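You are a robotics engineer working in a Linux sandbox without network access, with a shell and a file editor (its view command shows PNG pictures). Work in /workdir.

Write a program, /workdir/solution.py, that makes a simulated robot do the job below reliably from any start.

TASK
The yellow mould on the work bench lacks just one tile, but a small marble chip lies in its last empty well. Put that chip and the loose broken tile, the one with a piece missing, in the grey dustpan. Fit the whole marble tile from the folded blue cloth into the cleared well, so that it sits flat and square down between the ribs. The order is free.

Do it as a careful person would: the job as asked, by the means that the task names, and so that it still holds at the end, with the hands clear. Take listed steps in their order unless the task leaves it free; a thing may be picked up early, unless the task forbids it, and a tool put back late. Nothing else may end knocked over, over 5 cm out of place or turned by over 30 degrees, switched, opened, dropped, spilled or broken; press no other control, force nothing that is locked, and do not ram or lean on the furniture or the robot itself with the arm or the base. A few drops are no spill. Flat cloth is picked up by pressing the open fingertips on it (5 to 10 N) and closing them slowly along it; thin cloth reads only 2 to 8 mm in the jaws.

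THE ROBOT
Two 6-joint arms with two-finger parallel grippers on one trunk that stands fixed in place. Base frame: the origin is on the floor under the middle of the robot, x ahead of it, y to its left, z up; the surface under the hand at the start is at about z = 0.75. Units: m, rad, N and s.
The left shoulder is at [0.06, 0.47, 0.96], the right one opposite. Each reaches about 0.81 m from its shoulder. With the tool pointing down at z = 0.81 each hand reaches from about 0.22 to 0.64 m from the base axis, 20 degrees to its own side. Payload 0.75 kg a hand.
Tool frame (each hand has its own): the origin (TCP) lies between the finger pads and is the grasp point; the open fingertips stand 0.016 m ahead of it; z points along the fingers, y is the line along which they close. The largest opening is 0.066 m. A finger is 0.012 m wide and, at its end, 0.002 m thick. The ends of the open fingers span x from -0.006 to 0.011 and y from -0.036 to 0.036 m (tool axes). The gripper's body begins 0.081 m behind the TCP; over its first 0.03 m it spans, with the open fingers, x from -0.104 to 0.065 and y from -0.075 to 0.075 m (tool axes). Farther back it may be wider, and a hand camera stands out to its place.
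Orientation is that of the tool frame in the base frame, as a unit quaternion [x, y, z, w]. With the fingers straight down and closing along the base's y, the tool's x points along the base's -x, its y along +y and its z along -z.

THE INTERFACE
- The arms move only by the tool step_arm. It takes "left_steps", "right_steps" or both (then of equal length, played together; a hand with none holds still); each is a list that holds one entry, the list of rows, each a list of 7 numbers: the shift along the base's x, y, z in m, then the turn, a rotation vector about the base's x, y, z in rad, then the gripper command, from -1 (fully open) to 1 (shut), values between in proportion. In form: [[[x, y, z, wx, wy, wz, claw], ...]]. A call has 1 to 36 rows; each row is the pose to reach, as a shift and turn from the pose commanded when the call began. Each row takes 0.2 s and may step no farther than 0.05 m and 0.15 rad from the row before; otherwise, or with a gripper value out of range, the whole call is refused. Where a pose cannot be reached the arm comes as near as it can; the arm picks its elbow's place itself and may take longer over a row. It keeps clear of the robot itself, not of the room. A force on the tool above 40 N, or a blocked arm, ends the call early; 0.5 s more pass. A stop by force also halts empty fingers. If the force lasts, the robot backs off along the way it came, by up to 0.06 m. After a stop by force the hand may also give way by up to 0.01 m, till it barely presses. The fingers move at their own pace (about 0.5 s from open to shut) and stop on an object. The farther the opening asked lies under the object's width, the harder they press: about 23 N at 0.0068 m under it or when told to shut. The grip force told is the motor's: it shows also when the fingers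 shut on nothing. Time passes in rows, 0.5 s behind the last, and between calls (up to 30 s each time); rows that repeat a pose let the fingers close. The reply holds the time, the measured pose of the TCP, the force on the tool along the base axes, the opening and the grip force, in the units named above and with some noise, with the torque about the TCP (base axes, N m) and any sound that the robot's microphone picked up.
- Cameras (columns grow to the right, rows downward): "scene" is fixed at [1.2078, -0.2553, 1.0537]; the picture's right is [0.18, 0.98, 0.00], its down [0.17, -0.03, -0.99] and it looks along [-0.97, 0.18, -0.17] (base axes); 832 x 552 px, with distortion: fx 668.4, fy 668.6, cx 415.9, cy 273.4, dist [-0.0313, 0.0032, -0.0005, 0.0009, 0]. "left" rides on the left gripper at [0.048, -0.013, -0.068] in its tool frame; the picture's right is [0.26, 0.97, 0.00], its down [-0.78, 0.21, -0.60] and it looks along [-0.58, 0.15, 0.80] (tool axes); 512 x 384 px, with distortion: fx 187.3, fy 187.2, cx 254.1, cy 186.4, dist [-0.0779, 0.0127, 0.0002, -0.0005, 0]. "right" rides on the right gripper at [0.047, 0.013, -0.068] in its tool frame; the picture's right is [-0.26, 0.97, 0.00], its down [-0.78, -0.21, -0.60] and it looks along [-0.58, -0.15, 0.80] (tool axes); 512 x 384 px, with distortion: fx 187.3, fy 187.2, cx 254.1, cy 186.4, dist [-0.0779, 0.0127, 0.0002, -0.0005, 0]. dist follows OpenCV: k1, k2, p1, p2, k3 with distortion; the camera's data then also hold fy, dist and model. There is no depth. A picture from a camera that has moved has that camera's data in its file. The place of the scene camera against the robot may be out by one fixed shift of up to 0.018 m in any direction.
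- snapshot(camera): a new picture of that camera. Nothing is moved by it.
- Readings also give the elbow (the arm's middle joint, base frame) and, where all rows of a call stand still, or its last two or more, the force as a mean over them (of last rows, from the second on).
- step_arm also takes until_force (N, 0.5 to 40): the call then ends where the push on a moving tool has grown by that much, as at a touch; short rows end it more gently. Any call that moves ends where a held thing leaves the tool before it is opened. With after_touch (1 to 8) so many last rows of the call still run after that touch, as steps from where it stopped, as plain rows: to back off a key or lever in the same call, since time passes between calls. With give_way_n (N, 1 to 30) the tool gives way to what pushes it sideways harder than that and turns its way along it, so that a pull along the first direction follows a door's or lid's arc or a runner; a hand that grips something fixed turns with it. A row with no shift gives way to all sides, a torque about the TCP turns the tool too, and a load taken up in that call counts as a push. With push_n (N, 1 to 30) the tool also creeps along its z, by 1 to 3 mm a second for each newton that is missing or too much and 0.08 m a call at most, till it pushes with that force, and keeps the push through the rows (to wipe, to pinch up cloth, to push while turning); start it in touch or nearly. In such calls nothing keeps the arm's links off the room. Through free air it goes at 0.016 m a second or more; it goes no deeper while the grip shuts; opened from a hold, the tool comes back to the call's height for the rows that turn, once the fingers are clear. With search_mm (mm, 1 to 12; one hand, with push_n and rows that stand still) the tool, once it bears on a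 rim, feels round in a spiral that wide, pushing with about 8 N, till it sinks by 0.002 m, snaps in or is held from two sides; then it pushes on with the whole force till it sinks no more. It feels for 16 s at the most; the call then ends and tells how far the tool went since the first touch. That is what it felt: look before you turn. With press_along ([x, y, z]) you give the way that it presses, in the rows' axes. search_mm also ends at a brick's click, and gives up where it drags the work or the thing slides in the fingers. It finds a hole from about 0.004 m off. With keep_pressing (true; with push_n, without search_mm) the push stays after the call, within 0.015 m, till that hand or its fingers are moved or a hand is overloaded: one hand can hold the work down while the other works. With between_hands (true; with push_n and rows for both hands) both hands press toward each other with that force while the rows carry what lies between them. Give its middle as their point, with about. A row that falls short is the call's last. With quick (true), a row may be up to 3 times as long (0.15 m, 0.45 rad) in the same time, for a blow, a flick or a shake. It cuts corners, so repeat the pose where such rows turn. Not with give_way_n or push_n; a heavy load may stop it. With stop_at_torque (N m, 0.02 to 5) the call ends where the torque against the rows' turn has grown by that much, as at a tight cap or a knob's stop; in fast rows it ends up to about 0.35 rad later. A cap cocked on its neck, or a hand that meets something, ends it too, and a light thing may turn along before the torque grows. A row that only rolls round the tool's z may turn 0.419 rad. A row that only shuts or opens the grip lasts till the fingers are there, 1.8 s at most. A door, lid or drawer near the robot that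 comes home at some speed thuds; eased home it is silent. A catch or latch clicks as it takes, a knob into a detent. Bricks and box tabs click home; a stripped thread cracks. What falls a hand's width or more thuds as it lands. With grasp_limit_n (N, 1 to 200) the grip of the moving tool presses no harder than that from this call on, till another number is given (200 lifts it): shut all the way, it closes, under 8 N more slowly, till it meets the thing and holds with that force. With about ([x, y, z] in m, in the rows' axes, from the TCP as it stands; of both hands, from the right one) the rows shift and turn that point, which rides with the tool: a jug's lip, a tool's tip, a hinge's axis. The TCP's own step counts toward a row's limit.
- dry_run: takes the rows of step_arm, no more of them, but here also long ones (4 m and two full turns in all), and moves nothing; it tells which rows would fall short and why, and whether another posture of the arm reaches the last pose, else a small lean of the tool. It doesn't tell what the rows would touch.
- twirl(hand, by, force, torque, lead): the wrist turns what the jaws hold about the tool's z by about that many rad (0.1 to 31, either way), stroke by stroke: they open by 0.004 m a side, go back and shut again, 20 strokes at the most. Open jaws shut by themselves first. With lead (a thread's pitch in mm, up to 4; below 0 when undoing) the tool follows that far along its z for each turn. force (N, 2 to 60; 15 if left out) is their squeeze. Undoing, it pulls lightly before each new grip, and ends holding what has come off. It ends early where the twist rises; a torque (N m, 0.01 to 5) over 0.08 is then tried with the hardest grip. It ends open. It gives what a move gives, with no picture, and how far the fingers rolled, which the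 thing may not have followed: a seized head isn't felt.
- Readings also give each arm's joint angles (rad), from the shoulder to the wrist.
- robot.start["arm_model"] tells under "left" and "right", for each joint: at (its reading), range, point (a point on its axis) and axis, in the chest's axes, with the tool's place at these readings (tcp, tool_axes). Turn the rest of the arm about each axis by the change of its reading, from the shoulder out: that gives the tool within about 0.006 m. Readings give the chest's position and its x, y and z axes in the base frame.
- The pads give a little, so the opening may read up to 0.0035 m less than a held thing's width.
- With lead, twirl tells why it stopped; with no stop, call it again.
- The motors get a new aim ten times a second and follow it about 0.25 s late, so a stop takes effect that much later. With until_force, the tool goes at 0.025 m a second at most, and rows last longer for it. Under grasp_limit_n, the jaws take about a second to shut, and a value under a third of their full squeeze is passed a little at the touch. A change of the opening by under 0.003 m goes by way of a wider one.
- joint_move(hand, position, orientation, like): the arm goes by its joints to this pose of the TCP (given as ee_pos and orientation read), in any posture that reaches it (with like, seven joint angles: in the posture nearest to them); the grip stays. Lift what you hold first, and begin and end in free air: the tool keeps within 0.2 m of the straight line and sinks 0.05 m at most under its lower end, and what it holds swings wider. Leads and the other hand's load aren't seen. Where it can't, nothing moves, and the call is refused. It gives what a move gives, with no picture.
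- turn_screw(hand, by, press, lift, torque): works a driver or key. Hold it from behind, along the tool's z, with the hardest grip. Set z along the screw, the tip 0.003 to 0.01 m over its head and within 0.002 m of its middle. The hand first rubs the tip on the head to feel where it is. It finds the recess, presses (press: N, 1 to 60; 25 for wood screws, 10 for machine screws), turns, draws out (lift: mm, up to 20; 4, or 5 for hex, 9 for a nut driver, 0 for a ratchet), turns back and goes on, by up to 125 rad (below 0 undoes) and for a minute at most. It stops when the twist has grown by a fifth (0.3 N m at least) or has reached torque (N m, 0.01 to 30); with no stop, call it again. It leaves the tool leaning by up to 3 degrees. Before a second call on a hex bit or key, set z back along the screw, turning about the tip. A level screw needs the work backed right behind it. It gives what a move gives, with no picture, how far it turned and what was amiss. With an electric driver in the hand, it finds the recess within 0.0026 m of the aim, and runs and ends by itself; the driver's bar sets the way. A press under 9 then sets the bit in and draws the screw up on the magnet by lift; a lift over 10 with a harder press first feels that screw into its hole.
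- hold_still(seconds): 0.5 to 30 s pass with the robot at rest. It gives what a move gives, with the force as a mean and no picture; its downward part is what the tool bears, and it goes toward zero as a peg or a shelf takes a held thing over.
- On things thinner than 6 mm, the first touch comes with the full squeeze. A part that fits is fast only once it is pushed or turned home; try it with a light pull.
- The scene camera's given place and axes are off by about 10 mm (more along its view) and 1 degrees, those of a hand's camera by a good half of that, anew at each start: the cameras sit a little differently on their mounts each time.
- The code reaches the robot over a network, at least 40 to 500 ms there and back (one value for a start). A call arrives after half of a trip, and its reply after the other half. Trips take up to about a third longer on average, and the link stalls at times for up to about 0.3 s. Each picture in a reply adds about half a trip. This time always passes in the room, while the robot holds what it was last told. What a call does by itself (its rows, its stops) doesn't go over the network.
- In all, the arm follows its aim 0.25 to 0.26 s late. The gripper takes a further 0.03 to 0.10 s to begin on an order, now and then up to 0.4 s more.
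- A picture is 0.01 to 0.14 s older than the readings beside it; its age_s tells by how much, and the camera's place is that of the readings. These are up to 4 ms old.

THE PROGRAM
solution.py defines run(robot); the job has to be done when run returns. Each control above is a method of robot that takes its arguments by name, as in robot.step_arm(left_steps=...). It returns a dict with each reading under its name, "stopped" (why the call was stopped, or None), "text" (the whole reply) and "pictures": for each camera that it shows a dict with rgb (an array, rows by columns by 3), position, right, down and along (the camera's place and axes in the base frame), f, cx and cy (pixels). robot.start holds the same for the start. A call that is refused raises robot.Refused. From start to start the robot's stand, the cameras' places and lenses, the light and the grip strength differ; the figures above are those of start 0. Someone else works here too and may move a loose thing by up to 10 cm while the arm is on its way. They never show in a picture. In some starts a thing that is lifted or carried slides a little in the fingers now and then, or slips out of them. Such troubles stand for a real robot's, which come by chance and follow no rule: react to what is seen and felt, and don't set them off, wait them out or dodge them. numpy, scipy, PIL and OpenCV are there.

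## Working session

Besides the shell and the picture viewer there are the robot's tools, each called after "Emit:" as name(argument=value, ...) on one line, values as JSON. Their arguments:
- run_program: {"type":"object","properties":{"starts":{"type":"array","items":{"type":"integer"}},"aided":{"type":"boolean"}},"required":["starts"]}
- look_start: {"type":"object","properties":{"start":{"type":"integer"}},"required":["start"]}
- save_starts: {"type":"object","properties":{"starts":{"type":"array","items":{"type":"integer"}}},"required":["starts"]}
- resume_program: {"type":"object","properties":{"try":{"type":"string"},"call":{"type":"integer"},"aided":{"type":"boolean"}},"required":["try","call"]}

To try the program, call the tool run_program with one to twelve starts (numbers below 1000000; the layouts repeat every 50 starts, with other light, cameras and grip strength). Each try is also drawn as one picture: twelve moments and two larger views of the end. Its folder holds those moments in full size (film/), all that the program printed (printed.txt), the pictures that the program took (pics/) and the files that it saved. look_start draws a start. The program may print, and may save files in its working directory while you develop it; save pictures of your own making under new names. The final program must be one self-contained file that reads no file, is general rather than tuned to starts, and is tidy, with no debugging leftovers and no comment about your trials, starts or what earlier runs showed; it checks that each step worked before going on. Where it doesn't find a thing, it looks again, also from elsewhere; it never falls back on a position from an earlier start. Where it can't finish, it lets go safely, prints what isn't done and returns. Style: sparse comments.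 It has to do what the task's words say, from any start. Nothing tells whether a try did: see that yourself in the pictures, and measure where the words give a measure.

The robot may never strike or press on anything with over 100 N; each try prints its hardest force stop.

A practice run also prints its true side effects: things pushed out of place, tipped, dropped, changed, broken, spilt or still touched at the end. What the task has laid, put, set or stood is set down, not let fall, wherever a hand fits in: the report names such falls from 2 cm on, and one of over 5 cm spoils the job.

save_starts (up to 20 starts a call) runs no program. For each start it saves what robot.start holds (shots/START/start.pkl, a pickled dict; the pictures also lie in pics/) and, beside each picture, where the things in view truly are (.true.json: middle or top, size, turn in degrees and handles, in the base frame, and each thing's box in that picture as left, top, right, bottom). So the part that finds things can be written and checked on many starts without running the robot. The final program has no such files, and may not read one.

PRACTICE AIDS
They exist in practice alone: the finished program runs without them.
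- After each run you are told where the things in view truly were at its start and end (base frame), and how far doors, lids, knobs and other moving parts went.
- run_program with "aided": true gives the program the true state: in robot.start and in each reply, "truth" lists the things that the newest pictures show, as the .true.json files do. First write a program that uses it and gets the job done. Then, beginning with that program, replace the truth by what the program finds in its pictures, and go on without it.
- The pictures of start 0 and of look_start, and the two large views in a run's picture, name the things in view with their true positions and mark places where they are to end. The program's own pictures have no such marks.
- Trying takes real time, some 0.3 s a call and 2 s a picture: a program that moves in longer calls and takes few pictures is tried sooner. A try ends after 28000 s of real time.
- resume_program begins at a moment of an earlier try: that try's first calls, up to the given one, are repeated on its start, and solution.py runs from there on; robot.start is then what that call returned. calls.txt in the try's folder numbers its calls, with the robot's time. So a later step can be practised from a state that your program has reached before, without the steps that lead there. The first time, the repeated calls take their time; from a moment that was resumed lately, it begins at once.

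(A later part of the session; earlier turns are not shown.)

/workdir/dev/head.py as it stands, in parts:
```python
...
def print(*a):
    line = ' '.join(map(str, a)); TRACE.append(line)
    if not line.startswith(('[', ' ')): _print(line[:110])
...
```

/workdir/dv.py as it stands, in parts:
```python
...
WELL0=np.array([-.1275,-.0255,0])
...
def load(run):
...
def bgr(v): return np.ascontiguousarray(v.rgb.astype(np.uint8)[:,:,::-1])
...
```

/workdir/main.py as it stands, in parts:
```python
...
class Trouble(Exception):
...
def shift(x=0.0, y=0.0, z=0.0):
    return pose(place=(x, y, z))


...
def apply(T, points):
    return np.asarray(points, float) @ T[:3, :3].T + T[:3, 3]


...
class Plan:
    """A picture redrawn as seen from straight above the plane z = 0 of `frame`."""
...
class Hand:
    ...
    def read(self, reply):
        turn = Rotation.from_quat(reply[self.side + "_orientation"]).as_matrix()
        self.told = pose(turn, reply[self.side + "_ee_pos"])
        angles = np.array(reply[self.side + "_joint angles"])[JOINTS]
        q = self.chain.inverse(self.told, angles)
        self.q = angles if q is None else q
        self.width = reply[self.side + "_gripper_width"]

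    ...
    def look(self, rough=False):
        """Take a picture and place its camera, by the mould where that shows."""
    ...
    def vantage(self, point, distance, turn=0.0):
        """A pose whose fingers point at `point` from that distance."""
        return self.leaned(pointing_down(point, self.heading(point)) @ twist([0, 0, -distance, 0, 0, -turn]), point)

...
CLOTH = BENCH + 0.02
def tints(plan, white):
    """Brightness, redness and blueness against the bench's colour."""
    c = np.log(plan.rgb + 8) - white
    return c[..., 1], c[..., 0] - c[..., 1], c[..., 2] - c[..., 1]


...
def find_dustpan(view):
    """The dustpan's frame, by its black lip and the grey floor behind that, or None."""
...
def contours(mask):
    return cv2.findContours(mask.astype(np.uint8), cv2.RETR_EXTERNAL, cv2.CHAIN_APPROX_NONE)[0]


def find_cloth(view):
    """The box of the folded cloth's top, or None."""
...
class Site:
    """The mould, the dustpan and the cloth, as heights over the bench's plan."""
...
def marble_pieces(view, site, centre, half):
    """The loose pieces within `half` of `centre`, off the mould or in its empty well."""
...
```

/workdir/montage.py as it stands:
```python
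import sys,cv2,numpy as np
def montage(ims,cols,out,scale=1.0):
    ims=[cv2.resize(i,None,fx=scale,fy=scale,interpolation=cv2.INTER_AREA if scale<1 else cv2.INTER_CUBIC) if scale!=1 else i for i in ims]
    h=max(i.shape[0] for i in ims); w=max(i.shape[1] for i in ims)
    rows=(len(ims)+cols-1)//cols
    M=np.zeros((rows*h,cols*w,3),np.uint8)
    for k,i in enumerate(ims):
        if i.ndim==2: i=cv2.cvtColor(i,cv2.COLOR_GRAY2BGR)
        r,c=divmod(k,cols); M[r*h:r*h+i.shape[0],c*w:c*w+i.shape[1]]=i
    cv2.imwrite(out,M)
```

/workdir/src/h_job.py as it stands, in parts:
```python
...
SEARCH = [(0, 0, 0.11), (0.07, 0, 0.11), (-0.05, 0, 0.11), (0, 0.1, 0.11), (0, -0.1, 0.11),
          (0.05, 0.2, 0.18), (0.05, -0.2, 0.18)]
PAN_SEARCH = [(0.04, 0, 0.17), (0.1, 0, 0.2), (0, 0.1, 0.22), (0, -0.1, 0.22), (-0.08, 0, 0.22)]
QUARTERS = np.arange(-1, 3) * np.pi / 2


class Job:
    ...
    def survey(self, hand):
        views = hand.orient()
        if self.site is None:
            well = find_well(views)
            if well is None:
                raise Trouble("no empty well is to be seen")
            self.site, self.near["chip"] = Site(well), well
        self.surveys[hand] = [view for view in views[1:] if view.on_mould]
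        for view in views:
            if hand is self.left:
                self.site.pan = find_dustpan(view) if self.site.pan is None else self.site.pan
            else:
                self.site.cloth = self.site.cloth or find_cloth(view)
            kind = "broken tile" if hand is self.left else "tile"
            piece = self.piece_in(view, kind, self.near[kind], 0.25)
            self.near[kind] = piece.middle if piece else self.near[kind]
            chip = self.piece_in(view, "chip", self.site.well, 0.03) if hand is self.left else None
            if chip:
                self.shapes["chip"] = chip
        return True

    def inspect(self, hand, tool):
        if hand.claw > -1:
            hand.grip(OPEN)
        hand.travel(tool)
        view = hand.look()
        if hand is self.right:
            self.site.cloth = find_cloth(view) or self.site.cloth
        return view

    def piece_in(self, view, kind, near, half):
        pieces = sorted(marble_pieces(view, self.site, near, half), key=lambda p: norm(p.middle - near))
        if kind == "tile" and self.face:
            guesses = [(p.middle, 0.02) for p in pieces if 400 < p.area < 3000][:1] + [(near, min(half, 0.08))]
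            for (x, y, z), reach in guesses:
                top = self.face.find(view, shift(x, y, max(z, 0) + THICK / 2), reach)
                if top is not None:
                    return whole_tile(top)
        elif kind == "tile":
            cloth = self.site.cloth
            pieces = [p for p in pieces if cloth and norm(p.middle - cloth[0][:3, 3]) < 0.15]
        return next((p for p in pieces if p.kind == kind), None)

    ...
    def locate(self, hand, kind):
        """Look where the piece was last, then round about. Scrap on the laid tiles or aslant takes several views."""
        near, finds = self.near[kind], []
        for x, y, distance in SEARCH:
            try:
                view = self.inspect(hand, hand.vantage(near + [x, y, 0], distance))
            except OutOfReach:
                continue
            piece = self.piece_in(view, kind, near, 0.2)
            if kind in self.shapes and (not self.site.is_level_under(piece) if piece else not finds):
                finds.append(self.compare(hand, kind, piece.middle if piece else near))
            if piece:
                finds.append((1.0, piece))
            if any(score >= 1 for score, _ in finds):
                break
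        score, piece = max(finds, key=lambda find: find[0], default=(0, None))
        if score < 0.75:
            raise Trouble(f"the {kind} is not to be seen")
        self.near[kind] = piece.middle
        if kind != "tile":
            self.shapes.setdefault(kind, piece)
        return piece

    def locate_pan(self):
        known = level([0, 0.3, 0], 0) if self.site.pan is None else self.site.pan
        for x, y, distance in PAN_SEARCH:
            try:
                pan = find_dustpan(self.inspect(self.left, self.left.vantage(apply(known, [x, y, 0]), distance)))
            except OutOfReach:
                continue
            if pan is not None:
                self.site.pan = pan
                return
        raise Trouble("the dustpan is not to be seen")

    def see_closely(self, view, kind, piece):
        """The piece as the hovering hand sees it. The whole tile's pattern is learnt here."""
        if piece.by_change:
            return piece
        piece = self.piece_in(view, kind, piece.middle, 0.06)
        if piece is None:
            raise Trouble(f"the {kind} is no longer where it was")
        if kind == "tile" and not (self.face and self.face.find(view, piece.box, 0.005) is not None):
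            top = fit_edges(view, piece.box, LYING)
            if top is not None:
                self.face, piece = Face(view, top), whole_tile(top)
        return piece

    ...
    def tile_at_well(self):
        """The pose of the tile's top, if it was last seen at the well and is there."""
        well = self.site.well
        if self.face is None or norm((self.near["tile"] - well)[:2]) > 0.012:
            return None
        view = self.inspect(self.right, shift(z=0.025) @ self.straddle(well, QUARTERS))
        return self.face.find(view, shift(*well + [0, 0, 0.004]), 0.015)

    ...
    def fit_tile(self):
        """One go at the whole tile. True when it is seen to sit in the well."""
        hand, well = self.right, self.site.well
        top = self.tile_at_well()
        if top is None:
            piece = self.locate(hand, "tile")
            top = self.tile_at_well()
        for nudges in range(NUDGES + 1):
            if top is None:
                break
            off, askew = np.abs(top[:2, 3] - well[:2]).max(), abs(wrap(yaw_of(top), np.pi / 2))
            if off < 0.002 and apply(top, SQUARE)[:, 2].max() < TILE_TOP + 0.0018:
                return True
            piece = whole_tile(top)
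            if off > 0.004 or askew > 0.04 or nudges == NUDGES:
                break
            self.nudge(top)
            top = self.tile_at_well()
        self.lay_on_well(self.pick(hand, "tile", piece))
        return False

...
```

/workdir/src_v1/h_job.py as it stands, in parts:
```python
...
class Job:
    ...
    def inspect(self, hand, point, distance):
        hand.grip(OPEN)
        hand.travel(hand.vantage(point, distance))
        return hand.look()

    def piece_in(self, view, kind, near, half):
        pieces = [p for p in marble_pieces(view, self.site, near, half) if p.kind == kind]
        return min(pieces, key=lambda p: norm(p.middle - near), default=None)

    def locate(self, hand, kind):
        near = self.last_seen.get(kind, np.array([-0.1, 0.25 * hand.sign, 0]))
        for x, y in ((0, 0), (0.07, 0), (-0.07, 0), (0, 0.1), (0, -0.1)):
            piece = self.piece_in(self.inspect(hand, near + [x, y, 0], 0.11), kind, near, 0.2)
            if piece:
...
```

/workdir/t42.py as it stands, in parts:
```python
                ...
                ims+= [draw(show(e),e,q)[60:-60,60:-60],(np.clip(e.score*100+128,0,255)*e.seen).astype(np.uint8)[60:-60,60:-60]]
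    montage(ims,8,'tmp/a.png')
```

```bash
cd /workdir && cat dev/head.py dev/full.py stub.py dv.py build.py; ls runs/023_start29 runs/023_start29/pics | head -80; cat runs/023_start29/calls.txt | head -70
```

```text
import pickle, time, functools
np.set_printoptions(precision=1, suppress=True, linewidth=200)
LOG = []
_print, TRACE = print, []
def print(*a):
    line = ' '.join(map(str, a)); TRACE.append(line)
    if not line.startswith(('[', ' ')): _print(line[:110])
def mm(T): return np.r_[T[:3, 3] * 1000, np.degrees(rotvec(T))]
def dump():
    pickle.dump(LOG, open('log.pkl', 'wb')); open('trace.txt', 'w').write('\n'.join(TRACE) + '\n')
_look = Hand.look
def _logged(self, *a, **k):
    v = _look(self, *a, **k)
    w = View.__new__(View); w.__dict__.update(v.__dict__); w.rgb = v.rgb.astype(np.uint8); w.clear = v.clear.astype(np.uint8)
    LOG.append(dict(w.__dict__, side=self.side, mount=self.mount, tool=self.tool, q=self.q, width=self.width, tag=getattr(self, 'tag', ''), truth=getattr(self, 'truth', None)))
    v.index = len(LOG) - 1
    return v
Hand.look = _logged

def _snap(self):
    reply = self.robot.snapshot(camera=self.side)
    self.truth = reply.get('truth')
    view = View(reply["pictures"][self.side])
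    self.told_mounts.append(inv(self.told) @ view.told)
    return view
Hand.snap = _snap

def traced(cls, name, tell):
    f = getattr(cls, name)
    @functools.wraps(f)
    def g(self, *a, **k):
        r = f(self, *a, **k)
        s = tell(self, r, *a)
        if s: print(f'[{len(LOG) - 1}]', name, s)
        return r
    setattr(cls, name, g)
def short(T):
    if T is None: return 'None'
    return f'{(T[:3, 3] - [-.1275, -.0255, 0]) * 1000} yaw {np.degrees(wrap(yaw_of(T), np.pi / 2)):.1f} tilt {np.degrees(T[:2, 2])}'
traced(Job, 'locate', lambda s, r, h, k: f'{k} {r.middle * 1000} {r.area:.0f} {r.by_change} tilt {np.degrees(r.tilt[:2, 2])}')
traced(Job, 'pick', lambda s, r, h, k, p: f'{k} w {h.width * 1000:.1f}')
traced(Face, 'find', lambda s, r, *a: short(r))
traced(Job, 'nudge', lambda s, r, *a: 'done')
_recover = Job.recover
def _rec(self, hand, kind):
    print(f'   at {apply(hand.tool, TIP) * 1000} w {hand.width * 1000:.1f}')
    return _recover(self, hand, kind)
Job.recover = _rec
def resumed(robot):
    if 'arm_model' not in robot.start or 'left' not in robot.start.get('pictures', {}):
        old = pickle.load(open('/workdir/shots/0/start.pkl', 'rb'))
        robot.start.setdefault('arm_model', old['arm_model'])
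        robot.start['pictures'] = {s: robot.snapshot(camera=s)['pictures'][s] for s in ('left', 'right')}

traced(Job, 'compare', lambda s, r, h, k, n: f'{r[0]:.2f}')
traced(Job, 'drag', lambda s, r, h, p: f'to {h.tip * 1000}')
_see = Job.locate
def _loc(self, hand, kind):
    try:
        return _see(self, hand, kind)
    finally:
        ts = {t['name']: t for t in (hand.truth or [])}
        t, w = ts.get({'chip': 'marble chip'}.get(kind, kind)), ts.get('first row third well')
        if w: self.well_true = np.array(w['top'])
        if t and hasattr(self, 'well_true'):
            print('      true', (np.array(t['centre']) - self.well_true + [-.1275, -.0255, -.005]) * 1000, t['yaw'], t['tilt'])
Job.locate = _loc
_run = run
def run(robot):
    try:
        _run(robot)
    finally:
        dump()
from dv import *
class Stub:
    Refused=KeyError
    def __init__(s,n):
        s.start=pickle.load(open(f'shots/{n}/start.pkl','rb'))
        s.well=[t for t in json.load(open(f'shots/{n}/pics/000_scene.true.json'))['things'] if 'well' in t['name']][0]['top']
    def joint_move(s,**k): return s.start
def job_at(n):
    r=Stub(n); j=Job(r); j.site=Site(WELL0); j.site.pan=level([-.035,.287,PAN_FLOOR],0)
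    j.site.cloth=(level([-.105,-.432,CLOTH],0),np.array([.152,.152]))
    for h in (j.left,j.right):
        h.model[:3]=WELL0-[r.well[0],r.well[1],0.758]
        h.q=h.angles(h.vantage(np.array([-.13,.19*h.sign,0]),.1))
    return j
import pickle,time,json,glob
from main import *
from montage import montage
np.set_printoptions(precision=1,suppress=True,linewidth=220)
WELL0=np.array([-.1275,-.0255,0])
def mm(T): return np.r_[T[:3, 3] * 1000, np.degrees(rotvec(T))]
def load(run):
    out=[]
    for e in pickle.load(open(f'runs/{run}/log.pkl','rb')):
        if 'rgb' not in e: continue
        v=View.__new__(View); v.__dict__.update(e); v.rgb=v.rgb.astype(np.float32); v.clear=v.clear.astype(np.float32); out.append(v)
    for side in ('left','right'):
        V=[v for v in out if v.side==side]
        w=next((v.white for v in V if v.white is not None),None)
        for v in V: v.white=w
    return out
def bgr(v): return np.ascontiguousarray(v.rgb.astype(np.uint8)[:,:,::-1])
def show(p,grid=None,k=1):
    im=cv2.resize(np.ascontiguousarray(p.rgb.astype(np.uint8)[:,:,::-1]),None,fx=k,fy=k)
    if grid:
      for ax,n in enumerate(p.count):
        c=p.frame[ax,3]
        for g in np.arange(np.ceil((c-n*p.step)/grid),(c+n*p.step)/grid):
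            i=int(round(((g*grid-c)/p.step+n)*k))
            if ax==0: cv2.line(im,(0,i),(8,i),(255,0,0),1); cv2.putText(im,'%d'%round(g*grid*1000),(10,i+4),0,.35,(255,0,0))
            else: cv2.line(im,(i,0),(i,8),(255,0,0),1); cv2.putText(im,'%d'%round(g*grid*1000),(i-10,20),0,.35,(255,0,0))
    return im
def draw(im,p,pts,col=(0,0,255),k=1):
    q=apply(inv(p.frame),pts)[:,:2]/p.step+p.count
    cv2.polylines(im,[np.round(q[:,::-1]*k*8).astype(np.int32)],True,col,1,cv2.LINE_AA,3)
    return im
import glob,sys
src=''.join(open(f).read() for f in sorted(glob.glob('/workdir/src/*.py')))
open('/workdir/main.py','w').write(src)
if len(sys.argv)>1:
    extra='' if sys.argv[1]=='final' else ''.join('\n\n'+open(f).read() for f in sys.argv[1:])
    open('/workdir/solution.py','w').write(src+extra)
runs/023_start29:
calls.txt
film
film.png
log.pkl
pics
printed.txt
solution.py
trace.txt

runs/023_start29/pics:
000_left.json
000_left.png
000_right.json
000_right.png
000_scene.json
000_scene.png
006_left.json
006_left.png
008_left.json
008_left.png
010_left.json
010_left.png
013_left.json
013_left.png
015_left.json
015_left.png
018_left.json
018_left.png
020_left.json
020_left.png
023_left.json
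023_left.png
025_left.json
025_left.png
028_left.json
028_left.png
039_left.json
039_left.png
047_left.json
047_left.png
049_left.json
049_left.png
052_left.json
052_left.png
054_left.json
054_left.png
057_left.json
057_left.png
067_left.json
067_left.png
074_left.json
074_left.png
077_left.json
077_left.png
081_right.json
081_right.png
083_right.json
083_right.png
085_right.json
085_right.png
088_right.json
088_right.png
090_right.json
090_right.png
093_right.json
093_right.png
095_right.json
095_right.png
098_right.json
098_right.png
100_right.json
100_right.png
102_right.json
102_right.png
105_right.json
105_right.png
107_right.json
107_right.png
109_right.json
1 0.8 s joint_move
2 1.6 s joint_move
3 4.7 s step_arm
4 6.7 s step_arm
5 6.8 s snapshot
6 8.5 s step_arm
7 8.6 s snapshot
8 10.6 s step_arm
9 10.7 s snapshot
10 12.6 s step_arm
11 12.7 s snapshot
12 16.2 s step_arm
13 16.3 s snapshot
14 19.1 s step_arm
15 19.1 s snapshot
16 22.1 s step_arm
17 22.1 s snapshot
18 27.0 s step_arm
19 27.0 s snapshot
20 30.4 s step_arm
21 30.5 s snapshot
22 35.2 s step_arm
23 35.3 s snapshot
24 36.7 s step_arm
25 38.0 s step_arm
26 39.2 s step_arm
27 40.8 s step_arm
28 42.2 s step_arm
29 43.8 s step_arm
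30 51.6 s step_arm
31 53.6 s step_arm
32 53.7 s snapshot
33 55.3 s step_arm
34 57.5 s step_arm
35 59.1 s step_arm
36 60.9 s step_arm
37 63.5 s step_arm
38 63.6 s snapshot
39 66.2 s step_arm
40 66.3 s snapshot
41 68.6 s step_arm
42 68.7 s snapshot
43 73.1 s step_arm
44 73.2 s snapshot
45 76.5 s step_arm
46 76.6 s snapshot
47 78.2 s step_arm
48 79.6 s step_arm
49 81.2 s step_arm
50 82.6 s step_arm
51 84.1 s step_arm
52 92.0 s step_arm
53 93.2 s step_arm
54 93.3 s snapshot
55 95.1 s step_arm
56 96.9 s step_arm
57 98.5 s step_arm
58 100.1 s step_arm
59 102.7 s step_arm
60 102.8 s snapshot
61 105.4 s step_arm
62 105.5 s snapshot
63 108.8 s step_arm
64 111.0 s step_arm
65 111.1 s snapshot
66 112.9 s step_arm
67 113.0 s snapshot
68 115.1 s step_arm
69 115.2 s snapshot
70 117.4 s step_arm
```

```bash
cd /workdir && cat > t48.py <<'EOF'
from dv import *
V=load('023_start29')
site=Site(WELL0)
ims=[]
for i,v in enumerate(V):
    if v.side!='right': continue
    plan = Plan(v, shift(*v.T[:2, 3], CLOTH), 0.25, 0.002)
    blue = ((tints(plan, v.white)[2] > 0.3) & plan.seen & (plan.points[..., 0] > -0.3)).astype(np.uint8)
    c = max(contours(cv2.morphologyEx(blue, cv2.MORPH_OPEN, np.ones((5, 5)))), key=cv2.contourArea, default=None)
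    cl=find_cloth(v)
    site.cloth=cl or site.cloth
    ps=marble_pieces(v,site,np.array([-.1,-.35,0]),.2)
    print(i,v.T[:3,3]*1000,v.on_mould,None if c is None else round(cv2.contourArea(c)*4e-6,4),None if cl is None else (cl[0][:3,3]*1000,cl[1]*1000),[(p.kind,round(p.area),p.middle*1000) for p in ps][:4])
    if 18<=i<=31 or i in (38,39): 
        im=bgr(v); cv2.putText(im,str(i),(5,20),0,.7,(0,0,255),2); ims.append(im)
rows=[np.hstack(ims[k:k+4]) for k in range(0,16,4)]
cv2.imwrite('tmp/a.png',cv2.resize(np.vstack(rows),None,fx=.75,fy=.75))
EOF
python3 t48.py
```

```text
18 [-114.4 -122.1  268.5] True 0.004 None []
19 [-103.2 -293.5  257.3] True 0.0047 None []
20 [-170.7 -227.   197.2] True 0.0014 None []
21 [-145.4 -103.5  177.5] True 0.0026 None []
22 [ -41.8 -117.   168.1] True None None []
23 [-126.3  -49.3  178.4] True None None []
24 [-151.5  -48.6  147.5] True None None []
25 [-131.1 -354.1  177.9] False 0.0179 None [('tile', 2777, array([-100.8, -409.3,   -8. ]))]
26 [ -63.7 -352.6  177. ] False 0.009 None []
27 [-181.3 -355.6  179. ] False 0.0164 None []
28 [-131.4 -264.7  177.3] True 0.007 None []
29 [-131.5 -443.6  178.6] False 0.0177 None [('tile', 2749, array([-100.3, -397.5,   -8. ]))]
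30 [ -79.7 -166.2  245.1] True 0.0003 None []
31 [ -79.6 -533.7  248.2] False 0.0076 None []
32 [-132.5 -351.9  177.1] False 0.018 None [('tile', 2775, array([-100.7, -410.3,   -8. ]))]
33 [ -63.7 -351.9  175.4] False 0.0089 None []
34 [-180.8 -355.9  178.3] False 0.0165 None []
35 [-131.5 -264.7  177.6] True 0.0071 None []
36 [-131.1 -443.2  179. ] False 0.0178 None [('tile', 2755, array([-100.2, -397.6,   -8. ]))]
37 [ -78.8 -168.7  246.7] True 0.0004 None []
38 [ -82.1 -534.1  247.3] False 0.008 None []
39 [-131.6 -355.4  176.9] False 0.018 (array([ -94.6, -428.4,   12. ]), array([130., 150.], dtype=float32)) [('tile', 2205, array([-104.1, -403.3,   12. ]))]
40 [-110.1 -434.   107.1] False 0.0113 None [('tile', 2212, array([-104.3, -402.7,   12. ]))]
41 [-136.1 -394.6  105.5] False 0.0154 None [('tile', 2239, array([-102.9, -403.3,   12. ]))]
42 [-160.   -19.2   78.5] True None None []
43 [-160.2  -16.5   74.3] True None None []
44 [-160.3  -18.    92.3] True None None []
45 [-132.   -56.1   84.4] True None None []
46 [-132.4  -58.1   70.1] True None None []
47 [-159.2  -17.6   92.4] True None None []
```

View /workdir/tmp/a.png

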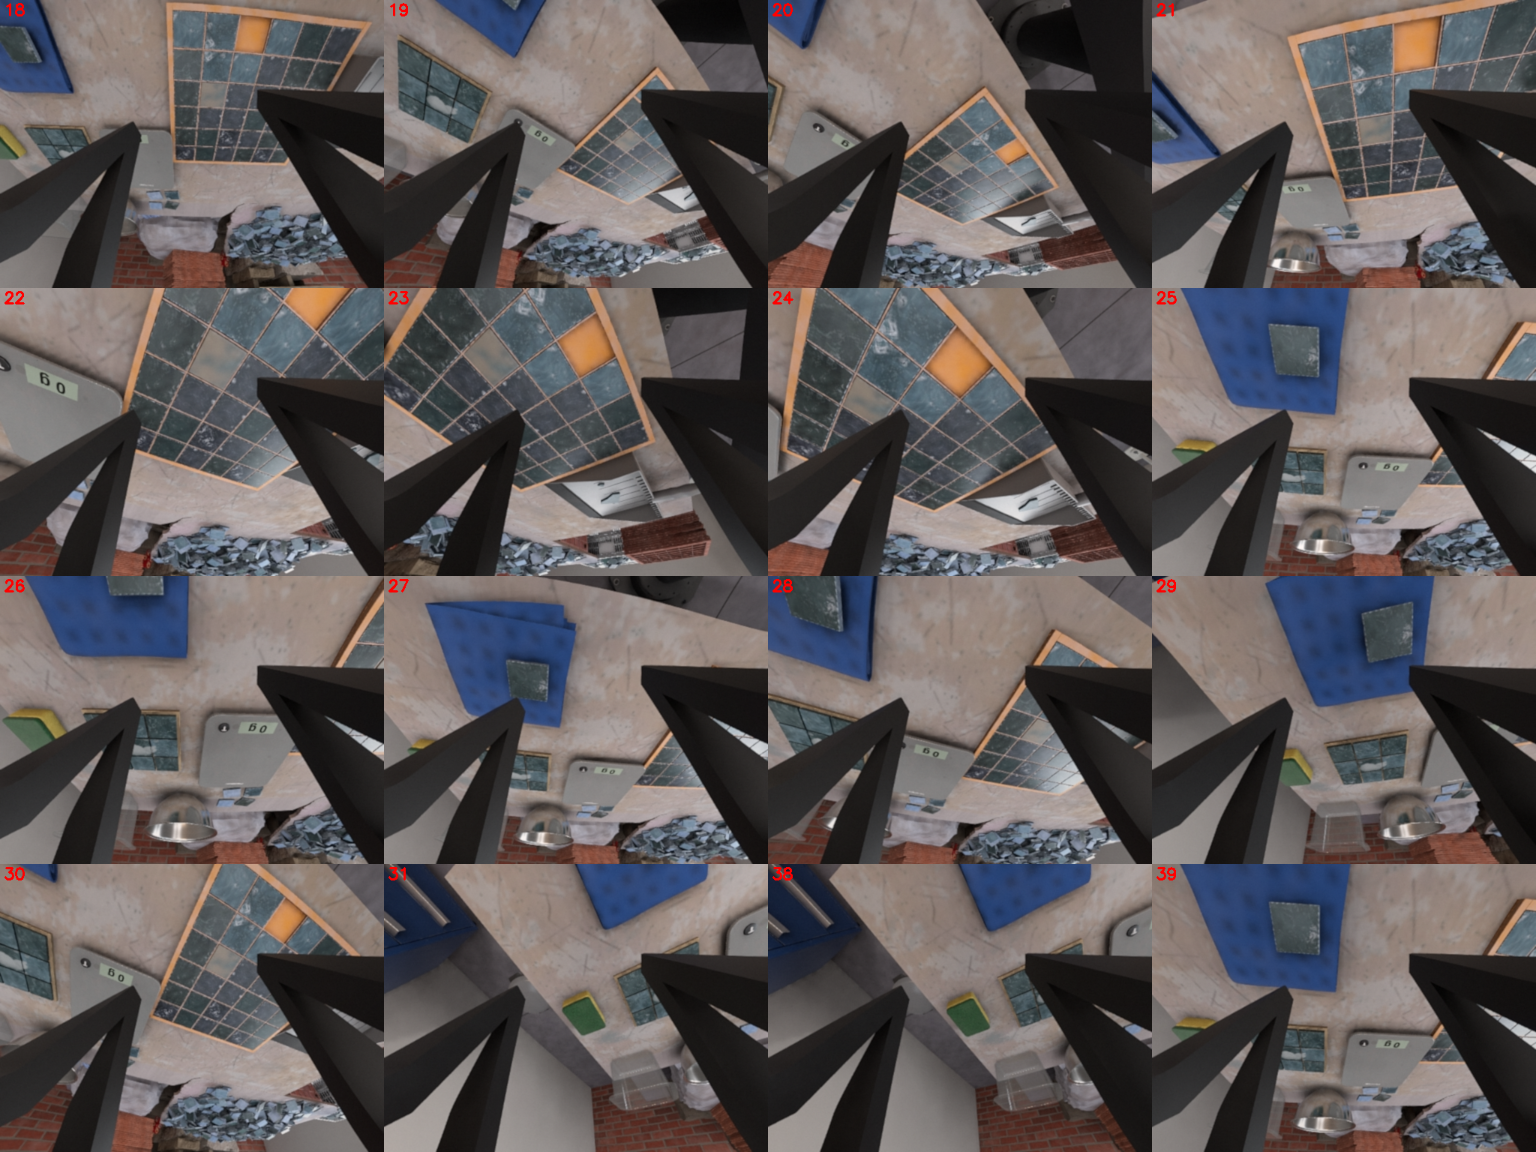

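```bash
cd /workdir && rm -rf src_v3 && cp -r src src_v3 && python3 - <<'EOF'
import re
p='src/h_job.py'; s=open(p).read()
s=s.replace('''PAN_SEARCH = [(0.04, 0, 0.17), (0.1, 0, 0.2), (0, 0.1, 0.22), (0, -0.1, 0.22), (-0.08, 0, 0.22)]
''','''PAN_SEARCH = [(0.04, 0, 0.17), (0.1, 0, 0.2), (0, 0.1, 0.22), (0, -0.1, 0.22), (-0.08, 0, 0.22)]
CLOTH_SEARCH = [(-0.04, 0, 0.2), (-0.04, -0.1, 0.22), (-0.12, 0, 0.22), (0.06, 0, 0.22), (-0.04, 0.1, 0.22)]
''')
s=s.replace('''        for view in views:
            if hand is self.left:
                self.site.pan = find_dustpan(view) if self.site.pan is None else self.site.pan
            else:
                self.site.cloth = self.site.cloth or find_cloth(view)
            kind = "broken tile" if hand is self.left else "tile"
            piece = self.piece_in(view, kind, self.near[kind], 0.25)
            self.near[kind] = piece.middle if piece else self.near[kind]
            chip = self.piece_in(view, "chip", self.site.well, 0.03) if hand is self.left else None
            if chip:
                self.shapes["chip"] = chip
        return True
''','''        for view in views if hand is self.left else []:
            self.site.pan = find_dustpan(view) if self.site.pan is None else self.site.pan
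            broken = self.piece_in(view, "broken tile", self.near["broken tile"], 0.25)
            if broken:
                self.near["broken tile"] = broken.middle
            chip = self.piece_in(view, "chip", self.site.well, 0.03)
            if chip:
                self.shapes["chip"] = chip
        return True
''')
s=s.replace('''        view = hand.look()
        if hand is self.right:
            self.site.cloth = find_cloth(view) or self.site.cloth
        return view

''','''        return hand.look()

    def views_round(self, hand, frame, looks):
        for x, y, distance in looks:
            try:
                yield self.inspect(hand, hand.vantage(apply(frame, [x, y, 0]), distance))
            except OutOfReach:
                continue

''')
s=s.replace('''        for x, y, distance in SEARCH:
            try:
                view = self.inspect(hand, hand.vantage(near + [x, y, 0], distance))
            except OutOfReach:
                continue
            piece''','''        for view in self.views_round(hand, shift(*near), SEARCH):
            piece''')
a=s.index('    def locate_pan(self):'); b=s.index('    def see_closely')
s=s[:a]+'''    def locate_pan(self):
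        for view in self.views_round(self.left, shift(y=0.3) if self.site.pan is None else self.site.pan, PAN_SEARCH):
            pan = find_dustpan(view)
            if pan is not None:
                self.site.pan = pan
                return
        raise Trouble("the dustpan is not to be seen")

    def locate_cloth(self):
        near = self.near["tile"] if self.site.cloth is None else self.site.cloth[0][:3, 3]
        for view in self.views_round(self.right, shift(*near), CLOTH_SEARCH):
            cloth = find_cloth(view)
            if cloth is not None:
                self.site.cloth = cloth
                return cloth[0][:3, 3]
        raise Trouble("the cloth is not to be seen")

'''+s[b:]
s=s.replace('''        elif kind == "tile":
            cloth = self.site.cloth
            pieces = [p for p in pieces if cloth and norm(p.middle - cloth[0][:3, 3]) < 0.15]
''','''        elif kind == "tile":
            pieces = [p for p in pieces if norm(p.middle - self.site.cloth[0][:3, 3]) < 0.15]
''')
s=s.replace('''        top = self.tile_at_well()
        if top is None:
            piece = self.locate(hand, "tile")
''','''        if self.face is None:
            self.near["tile"] = self.locate_cloth()
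        top = self.tile_at_well()
        if top is None:
            piece = self.locate(hand, "tile")
''')
open(p,'w').write(s)
EOF
grep -n "face is None\|self.face" src/h_job.py
```

```text
19:        self.site = self.face = self.load = None
56:        if kind == "tile" and self.face:
59:                top = self.face.find(view, shift(x, y, max(z, 0) + THICK / 2), reach)
116:        if kind == "tile" and not (self.face and self.face.find(view, piece.box, 0.005) is not None):
119:                self.face, piece = Face(view, top), whole_tile(top)
228:            top = self.face.find(view, hand.tool @ hold, 0.008) if self.face else None
237:        if self.face is None or norm((self.near["tile"] - well)[:2]) > 0.012:
240:        return self.face.find(view, shift(*well + [0, 0, 0.004]), 0.015)
266:        if self.face is None:
```

```bash
cd /workdir && sed -i "s|tr=open(f'runs/{run}/trace.txt').read()|tr=open((glob.glob(f'runs/{run}/trace.txt')+[f'runs/{run}/printed.txt'])[0]).read()|" t49.py && python3 t49.py 2>&1 | tail -30
```

```text
019_start10: pan 1.13 | brk 1502 0.70 | brk 1648 0.71 | chip 72 0.78 7.7 | chip 89 0.73 8.3 | tile 2385 0.96 | tile 2420 0.97 [28 28 28 28] 36
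019_start11: pan 0.90 | brk 1501 0.70 | brk 1640 0.71 | chip 67 0.78 7.4 | chip 95 0.81 9.0 | tile 2378 0.97 | tile 2399 0.98 [28 28 28 28] 47
019_start12: pan 1.07 | brk 1465 0.69 | brk 1621 0.71 | chip 65 0.77 7.6 | chip 96 0.77 10.0 | tile 2396 0.97 | tile 2400 0.98 [28 28 28 28] 48
019_start13: pan 1.06 | brk 1498 0.69 | brk 1657 0.71 | chip 68 0.75 7.7 | chip 79 0.79 7.4 | tile 2377 0.98 | tile 2403 0.98 [28 28 28 28] 44
019_start8: pan 1.08 | brk 1429 0.68 | brk 1596 0.70 | chip 62 0.79 7.0 | chip 74 0.77 7.2 | tile 2376 0.98 | tile 2399 0.98 [28 28 28 28] 34
019_start9: pan 0.89 | brk 1521 0.70 | brk 1650 0.71 | chip 77 0.77 8.2 | chip 93 0.76 8.3 | tile 2388 0.99 | tile 2421 0.98 [28 28 28 28] 43
020_start14: pan 1.09 | brk 1509 0.69 | brk 1657 0.71 | chip 74 0.75 7.5 | chip 76 0.78 7.4 | tile 2387 0.98 | tile 2430 0.97 [28 28 28 28] 38
020_start15: pan 0.92 | brk 1496 0.69 | brk 1656 0.72 | chip 63 0.77 7.1 | chip 84 0.76 8.2 | tile 2381 0.98 | tile 2416 0.98 [28 28 28 28] 36
020_start16: pan 0.97 | brk 1472 0.70 | brk 1629 0.70 | chip 74 0.77 7.5 | chip 91 0.75 7.6 | tile 2385 0.96 | tile 2445 0.98 [28 28 28 28] 37
020_start17: pan 1.06 | brk 1500 0.70 | brk 1633 0.70 | chip 66 0.78 7.0 | chip 87 0.79 8.7 | tile 2376 0.98 | tile 2397 0.97 [28 28 28 28] 37
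020_start18: pan 0.99 | brk 1525 0.70 | brk 1650 0.71 | chip 68 0.74 7.4 | chip 113 0.79 11.5 | tile 2432 0.97 | tile 2470 0.98 [28 28 28 28] 32
020_start19: pan 1.01 | brk 1491 0.69 | brk 1647 0.71 | chip 67 0.77 7.2 | chip 81 0.77 7.7 | tile 2368 0.96 | tile 2404 0.98 [28 28 28 28] 40
023_start28: pan 0.94 | brk 1503 0.70 | brk 1659 0.71 | chip 67 0.77 7.5 | chip 80 0.78 7.4 | tile 2381 0.97 | tile 2405 0.99 [28 28 28 28] 38
023_start29: pan 1.08 | brk 1516 0.69 | brk 1681 0.70 | chip 67 0.77 7.6 | chip 80 0.77 7.7 | tile 2394 0.99 | tile 2424 0.98 [28 28 28 28] 34
023_start30: pan 0.96 | brk 1511 0.70 | brk 1672 0.71 | chip 75 0.79 8.0 | chip 91 0.75 8.1 | tile 2399 0.98 | tile 2459 0.98 [28 28 28 28] 40
023_start31: pan 0.98 | brk 1497 0.69 | brk 1647 0.71 | chip 74 0.77 8.1 | chip 93 0.75 8.2 | tile 2375 0.97 | tile 2367 0.97 [28 28 28 28] 42
023_start32: pan 0.97 | brk 1487 0.69 | brk 1642 0.70 | chip 68 0.78 7.5 | chip 82 0.76 7.5 | tile 2359 0.97 | tile 2383 0.97 [28 28 28 28] 44
023_start33: pan 1.07 | brk 1541 0.71 | brk 1638 0.71 | chip 72 0.77 7.7 | chip 88 0.76 8.2 | tile 2370 0.98 | tile 2389 0.98 [28 28 28 28] 41
023_start34: pan 0.96 | brk 1515 0.69 | brk 1671 0.72 | chip 75 0.78 7.8 | chip 94 0.76 8.3 | tile 2391 0.99 | tile 2415 0.98 [28 28 28 28] 39
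023_start35: pan 1.02 | brk 1483 0.70 | brk 1654 0.71 | chip 64 0.77 7.2 | chip 77 0.78 7.5 | tile 2365 0.97 | tile 2362 0.98 [28 28 28 28] 38
023_start36: pan 1.02 | brk 1501 0.70 | brk 1651 0.71 | chip 69 0.78 7.7 | chip 87 0.77 7.8 | tile 2344 0.98 | tile 2373 0.99 [28 28 28 28] 40
023_start37: pan 1.05 | brk 1492 0.69 | brk 1634 0.71 | chip 66 0.76 7.6 | chip 89 0.77 7.6 | tile 2399 0.96 | tile 2410 0.97 [28 28 28 28] 34
023_start38: pan 1.12 | brk 1512 0.70 | brk 1652 0.71 | chip 72 0.78 7.7 | chip 79 0.76 7.6 | tile 2388 0.96 | tile 2383 0.98 [28 28 28 28] 43
023_start39: pan 1.11 | brk 1500 0.69 | brk 1649 0.71 | chip 71 0.77 7.5 | chip 90 0.75 7.8 | tile 2392 0.98 | tile 2411 0.98 [28 28 27 28] 45
```

```bash
cd /workdir && for n in 31 38 34; do echo == $n; cat runs/023_start$n/trace.txt; done; for n in $(seq 28 39); do echo $n nudges $(grep -c nudge runs/023_start$n/trace.txt) $(tail -1 runs/023_start$n/trace.txt); done
```

```text
== 31
[7] locate broken tile [-163.9  185.4   -8. ] 1469 False tilt [0. 0.]
      true [-159.5  181.5   -5. ] -90.0 0
[8] pick broken tile w 47.3
[11] locate broken tile [-19.3 307.5  -3. ] 1623 False tilt [0. 0.]
      true [-16.5 301.5  -1. ] -117.0 0
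[13] locate chip [-127.5  -25.1   -5. ] 68 False tilt [0. 0.]
      true [-127.5  -25.5   -3. ] -90.0 0
[15] pick chip w 6.0
[18] locate chip [-30.8 239.5  -3. ] 69 False tilt [0. 0.]
      true [-29.5 238.5  -2. ] -20.0 0
[26] locate tile [-104.5 -402.9   12. ] 2323 False tilt [0. 0.]
[28] find [  22.8 -376.8   16.7] yaw -0.0 tilt [ 0.1 -0. ]
[28] find [  22.8 -376.8   16.7] yaw -0.0 tilt [ 0.1 -0. ]
[28] pick tile w 47.0
[29] find [-0.1 -2.3 15.3] yaw 0.3 tilt [-0.4  0.6]
[30] find [ 0.1  0.2 11.8] yaw -0.0 tilt [-0.7  0.2]
[31] find [-0.1  0.3  3.2] yaw -0.1 tilt [ 0.  -5.8]
[33] nudge done
[34] find [-0.1  0.5  0.5] yaw 0.0 tilt [-0.3  0.3]
== 38
[7] locate broken tile [-163.8  185.6   -8. ] 1471 False tilt [0. 0.]
      true [-159.5  181.5   -5. ] -90.0 0
[8] pick broken tile w 47.2
[11] locate broken tile [-17.1 306.7  -3. ] 1605 False tilt [0. 0.]
      true [-13.5 301.5  -1. ] -112.0 0
[13] locate chip [-127.4  -25.3   -5. ] 65 False tilt [0. 0.]
      true [-127.5  -25.5   -3. ] -90.0 0
[15] pick chip w 6.8
[18] locate chip [-24.5 236.2  -3. ] 65 False tilt [0. 0.]
      true [-23.5 235.5  -2. ] -16.0 0
[26] locate tile [-104.5 -402.8   12. ] 2347 False tilt [0. 0.]
[27] pick tile w 48.2
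tile: the right arm stopped: stopped in row 3 (right hand): the held thing left the tool; the commanded pose is now the measured one
   at [-109.2 -404.5   50.4] w 0.0
[28] find [  22.  -377.6   15.6] yaw -0.5 tilt [-1.4  0.6]
[28] locate tile [-105.4 -403.2    9.6] 2304 False tilt [-1.4  0.6]
[29] find [  21.  -377.8   17.6] yaw -0.6 tilt [-0.  -0.1]
[29] find [  21.  -377.8   17.6] yaw -0.6 tilt [-0.1 -0.1]
[29] pick tile w 47.2
[30] find [ 0.1 -1.6 15.6] yaw 0.3 tilt [-0.8 -0.1]
[31] find [ 1.  -0.3 13.1] yaw 0.2 tilt [-0.3 -0.3]
[32] find [-0.1 -0.   3.2] yaw -0.1 tilt [-0.3  6.1]
[34] nudge done
[35] find [0.4 0.4 0.5] yaw 0.1 tilt [-0.5 -0. ]
== 34
[7] locate broken tile [-163.7  185.4   -8. ] 1465 False tilt [0. 0.]
      true [-159.5  181.5   -5. ] -90.0 0
[10] pick broken tile w 46.8
[13] locate broken tile [-18.4 308.4  -3. ] 1633 False tilt [0. 0.]
      true [-15.5 301.5  -1. ] -118.0 0
[15] locate chip [-127.6  -25.3   -5. ] 68 False tilt [0. 0.]
      true [-127.5  -25.5   -3. ] -90.0 0
[16] pick chip w 6.9
chip: the left arm stopped: stopped in row 12 (left hand): the held thing left the tool; the commanded pose is now the measured one
   at [-66.7  46.   25.8] w 0.0
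[21] compare 1.56
[21] locate chip [-39.1  94.6   1. ] 72 True tilt [0. 0.]
      true [-39.5  95.5   3. ] -4.0 0
[22] pick chip w 6.6
[25] locate chip [-27.3 236.   -3. ] 65 False tilt [0. 0.]
      true [-25.5 235.5  -2. ] -18.0 0
[33] locate tile [-104.1 -403.6   12. ] 2352 False tilt [0. 0.]
[34] pick tile w 46.8
[35] find [ 0.3 -0.8 15.3] yaw -0.4 tilt [-0.4 -0.2]
[36] find [ 0.7 -0.6 13.1] yaw 0.1 tilt [-0.5 -0.2]
[37] find [ 0.5 -0.9  3.3] yaw 0.5 tilt [-0.1  5.9]
[39] nudge done
[40] find [0.7 0.5 0.8] yaw 0.0 tilt [ 0.2 -0.2]
28 nudges 1 [32] find [-0.1 -0.5 0.7] yaw 0.1 tilt [ 0.2 -0.1]
29 nudges 1 [47] find [0.5 0. 1.2] yaw -0.1 tilt [0.1 0.2]
30 nudges 1 [32] find [ 0.7 -0.1 0.9] yaw -0.1 tilt [0.3 0.3]
31 nudges 1 [34] find [-0.1 0.5 0.5] yaw 0.0 tilt [-0.3 0.3]
32 nudges 0 [29] find [ 0.1 -0.3 1. ] yaw -0.2 tilt [ 0. -0.2]
33 nudges 2 [37] find [-0.2 -0.5 0.7] yaw -0.1 tilt [0.1 0.1]
34 nudges 1 [40] find [0.7 0.5 0.8] yaw 0.0 tilt [ 0.2 -0.2]
35 nudges 1 [34] find [ 0.1 -0.5 0.9] yaw 0.1 tilt [-0.1 -0.2]
36 nudges 0 [30] find [0.7 0.2 0.6] yaw 0.0 tilt [-0.2 -0.1]
37 nudges 1 [32] find [ 0.5 -0.5 0.7] yaw -0.0 tilt [0. 0.3]
38 nudges 1 [35] find [0.4 0.4 0.5] yaw 0.1 tilt [-0.5 -0. ]
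39 nudges 1 [32] find [-0. -0.3 0.8] yaw -0.1 tilt [ 0.6 -0. ]
```

```bash
cd /workdir && cat dev/inject.py dev/d1.py; ls dev; ls runs | sed 's/_start.*//' | sort | uniq -c | tail -12
```

```text
DROPS = None
_carry, _send = Job.carry, Hand.send
def carry(self, hand, corners, heading):
    kind = self.kind_now
    todo = self.drops.get(kind, [])
    hand.drop_when = todo.pop(0) if todo else None
    hand.drop_from = hand.tip.copy()
    try:
        _carry(self, hand, corners, heading)
    finally:
        hand.drop_when = None
def send(self, aims):
    when = getattr(self, 'drop_when', None)
    if when is None:
        return _send(self, aims)
    self.drop_when = None
    tips = np.array([apply(self.camera(a - self.lead(a, self.way)) @ self.fix @ inv(self.mount), TIP) for a in aims])
    run_ = np.r_[0, np.cumsum(norm(np.diff(tips[:, :2], axis=0), axis=1))]
    key, value = when
    v = {'s': run_, 'y': tips[:, 1], 'x': tips[:, 0]}[key]
    k = int(np.argmax(v >= value)) if (v >= value).any() else None
    if k is None or k < 1:
        return _send(self, aims)
    t = (value - v[k - 1]) / (v[k] - v[k - 1])
    last = aims[k - 1] + t * (aims[k] - aims[k - 1])
    _send(self, aims[:k] + [last, last])
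    held = self.held
    self.grip(min(OPEN, self.width + 0.012))
    print(f'   DROPPED at {self.tip * 1000}')
    self.held = 0.0
    raise Trouble('injected drop')
Job.carry, Hand.send = carry, send
_pick = Job.pick
def pick(self, hand, kind, piece):
    self.kind_now = kind
    return _pick(self, hand, kind, piece)
Job.pick = pick
_init = Job.__init__
def init(self, robot):
    _init(self, robot)
    rng = np.random.default_rng(int(abs(robot.start['left_ee_pos'][0] * 1e6) + abs(robot.start['right_ee_pos'][1] * 1e8)))
    self.drops = plan_drops(rng)
    print('drops', {k: [(a, round(b * 1000)) for a, b in v] for k, v in self.drops.items()})
Job.__init__ = init
def plan_drops(rng):
    u = rng.uniform
    return {'broken tile': [('s', u(0.025, 0.07)), ('s', u(0.02, 0.12)), ('x', u(0.0, 0.03))],
            'chip': [('s', u(0.015, 0.035)), ('s', u(0.03, 0.15)), ('y', u(0.14, 0.185))]}
Job.fit_tile = lambda self: True
_survey = Job.survey
Job.survey = lambda self, hand: hand is self.left and _survey(self, hand)
d1.py
e1.py
e2.py
e3.py
e4.py
e5.py
e6.py
e7.py
e8.py
e9.py
full.py
head.py
inject.py
      1 012
      1 013
      1 014
      1 015
      4 016
      1 017
      3 018
      6 019
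      6 020
      4 021
      4 022
     12 023
```

```bash
cd /workdir && ls runs/023_start34/film runs/019_start12; cat runs/019_start12/printed.txt | head -50
```

```text
runs/019_start12:
calls.txt
film
film.png
log.pkl
pics
printed.txt
solution.py

runs/023_start34/film:
00_0s.png
01_17s.png
02_28s.png
03_47s.png
04_67s.png
05_86s.png
06_100s.png
07_120s.png
08_149s.png
09_178s.png
10_200s.png
11_225s.png
[7] locate broken tile [-164.   185.7   -8. ] 1438 False tilt [0. 0.]
[9] pick broken tile w 46.9
broken tile: the left arm stopped: stopped in row 10 (left hand): the held thing left the tool; the commanded pose is now the measured one
   at [-172.5  154.2   71.9] w 0.0
[11] locate broken tile [-200.6  171.6   -8. ] 1459 False tilt [0. 0.]
broken tile: the broken tile is no longer where it was
   at [-209.2  166.2   17.7] w 65.8
[14] locate broken tile [-156.7  229.    -8. ] 1486 False tilt [0. 0.]
broken tile: the left arm stopped: stopped in row 5 (left hand): the held thing left the tool; the commanded pose is now the measured one
   at [-159.7  229.    28.3] w 0.0
[17] locate broken tile [-167.6  218.3   -8. ] 1418 False tilt [0. 0.]
[18] pick broken tile w 28.6
[21] locate broken tile [-42.6 318.9  -3. ] 1582 False tilt [0. 0.]
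[23] locate chip [-127.3  -25.2   -5. ] 58 False tilt [0. 0.]
[25] pick chip w 11.6
[28] locate chip [-35.7 242.7  -3. ] 57 False tilt [0. 0.]
[36] locate tile [-104.7 -403.5   12. ] 2332 False tilt [0. 0.]
[38] find [  22.4 -377.3   18.3] yaw -0.0 tilt [-0.  -0.1]
[38] find [  22.4 -377.3   18.3] yaw -0.0 tilt [-0.  -0.1]
[38] pick tile w 46.9
[39] find [ 0.4  0.6 16.4] yaw -0.1 tilt [-0.1 -0.5]
[40] find [-0.4 -0.3 11.7] yaw -0.2 tilt [-0.3 -0.2]
[41] find [-0.3 -0.1  1.1] yaw 0.2 tilt [-0.1  0.2]
```

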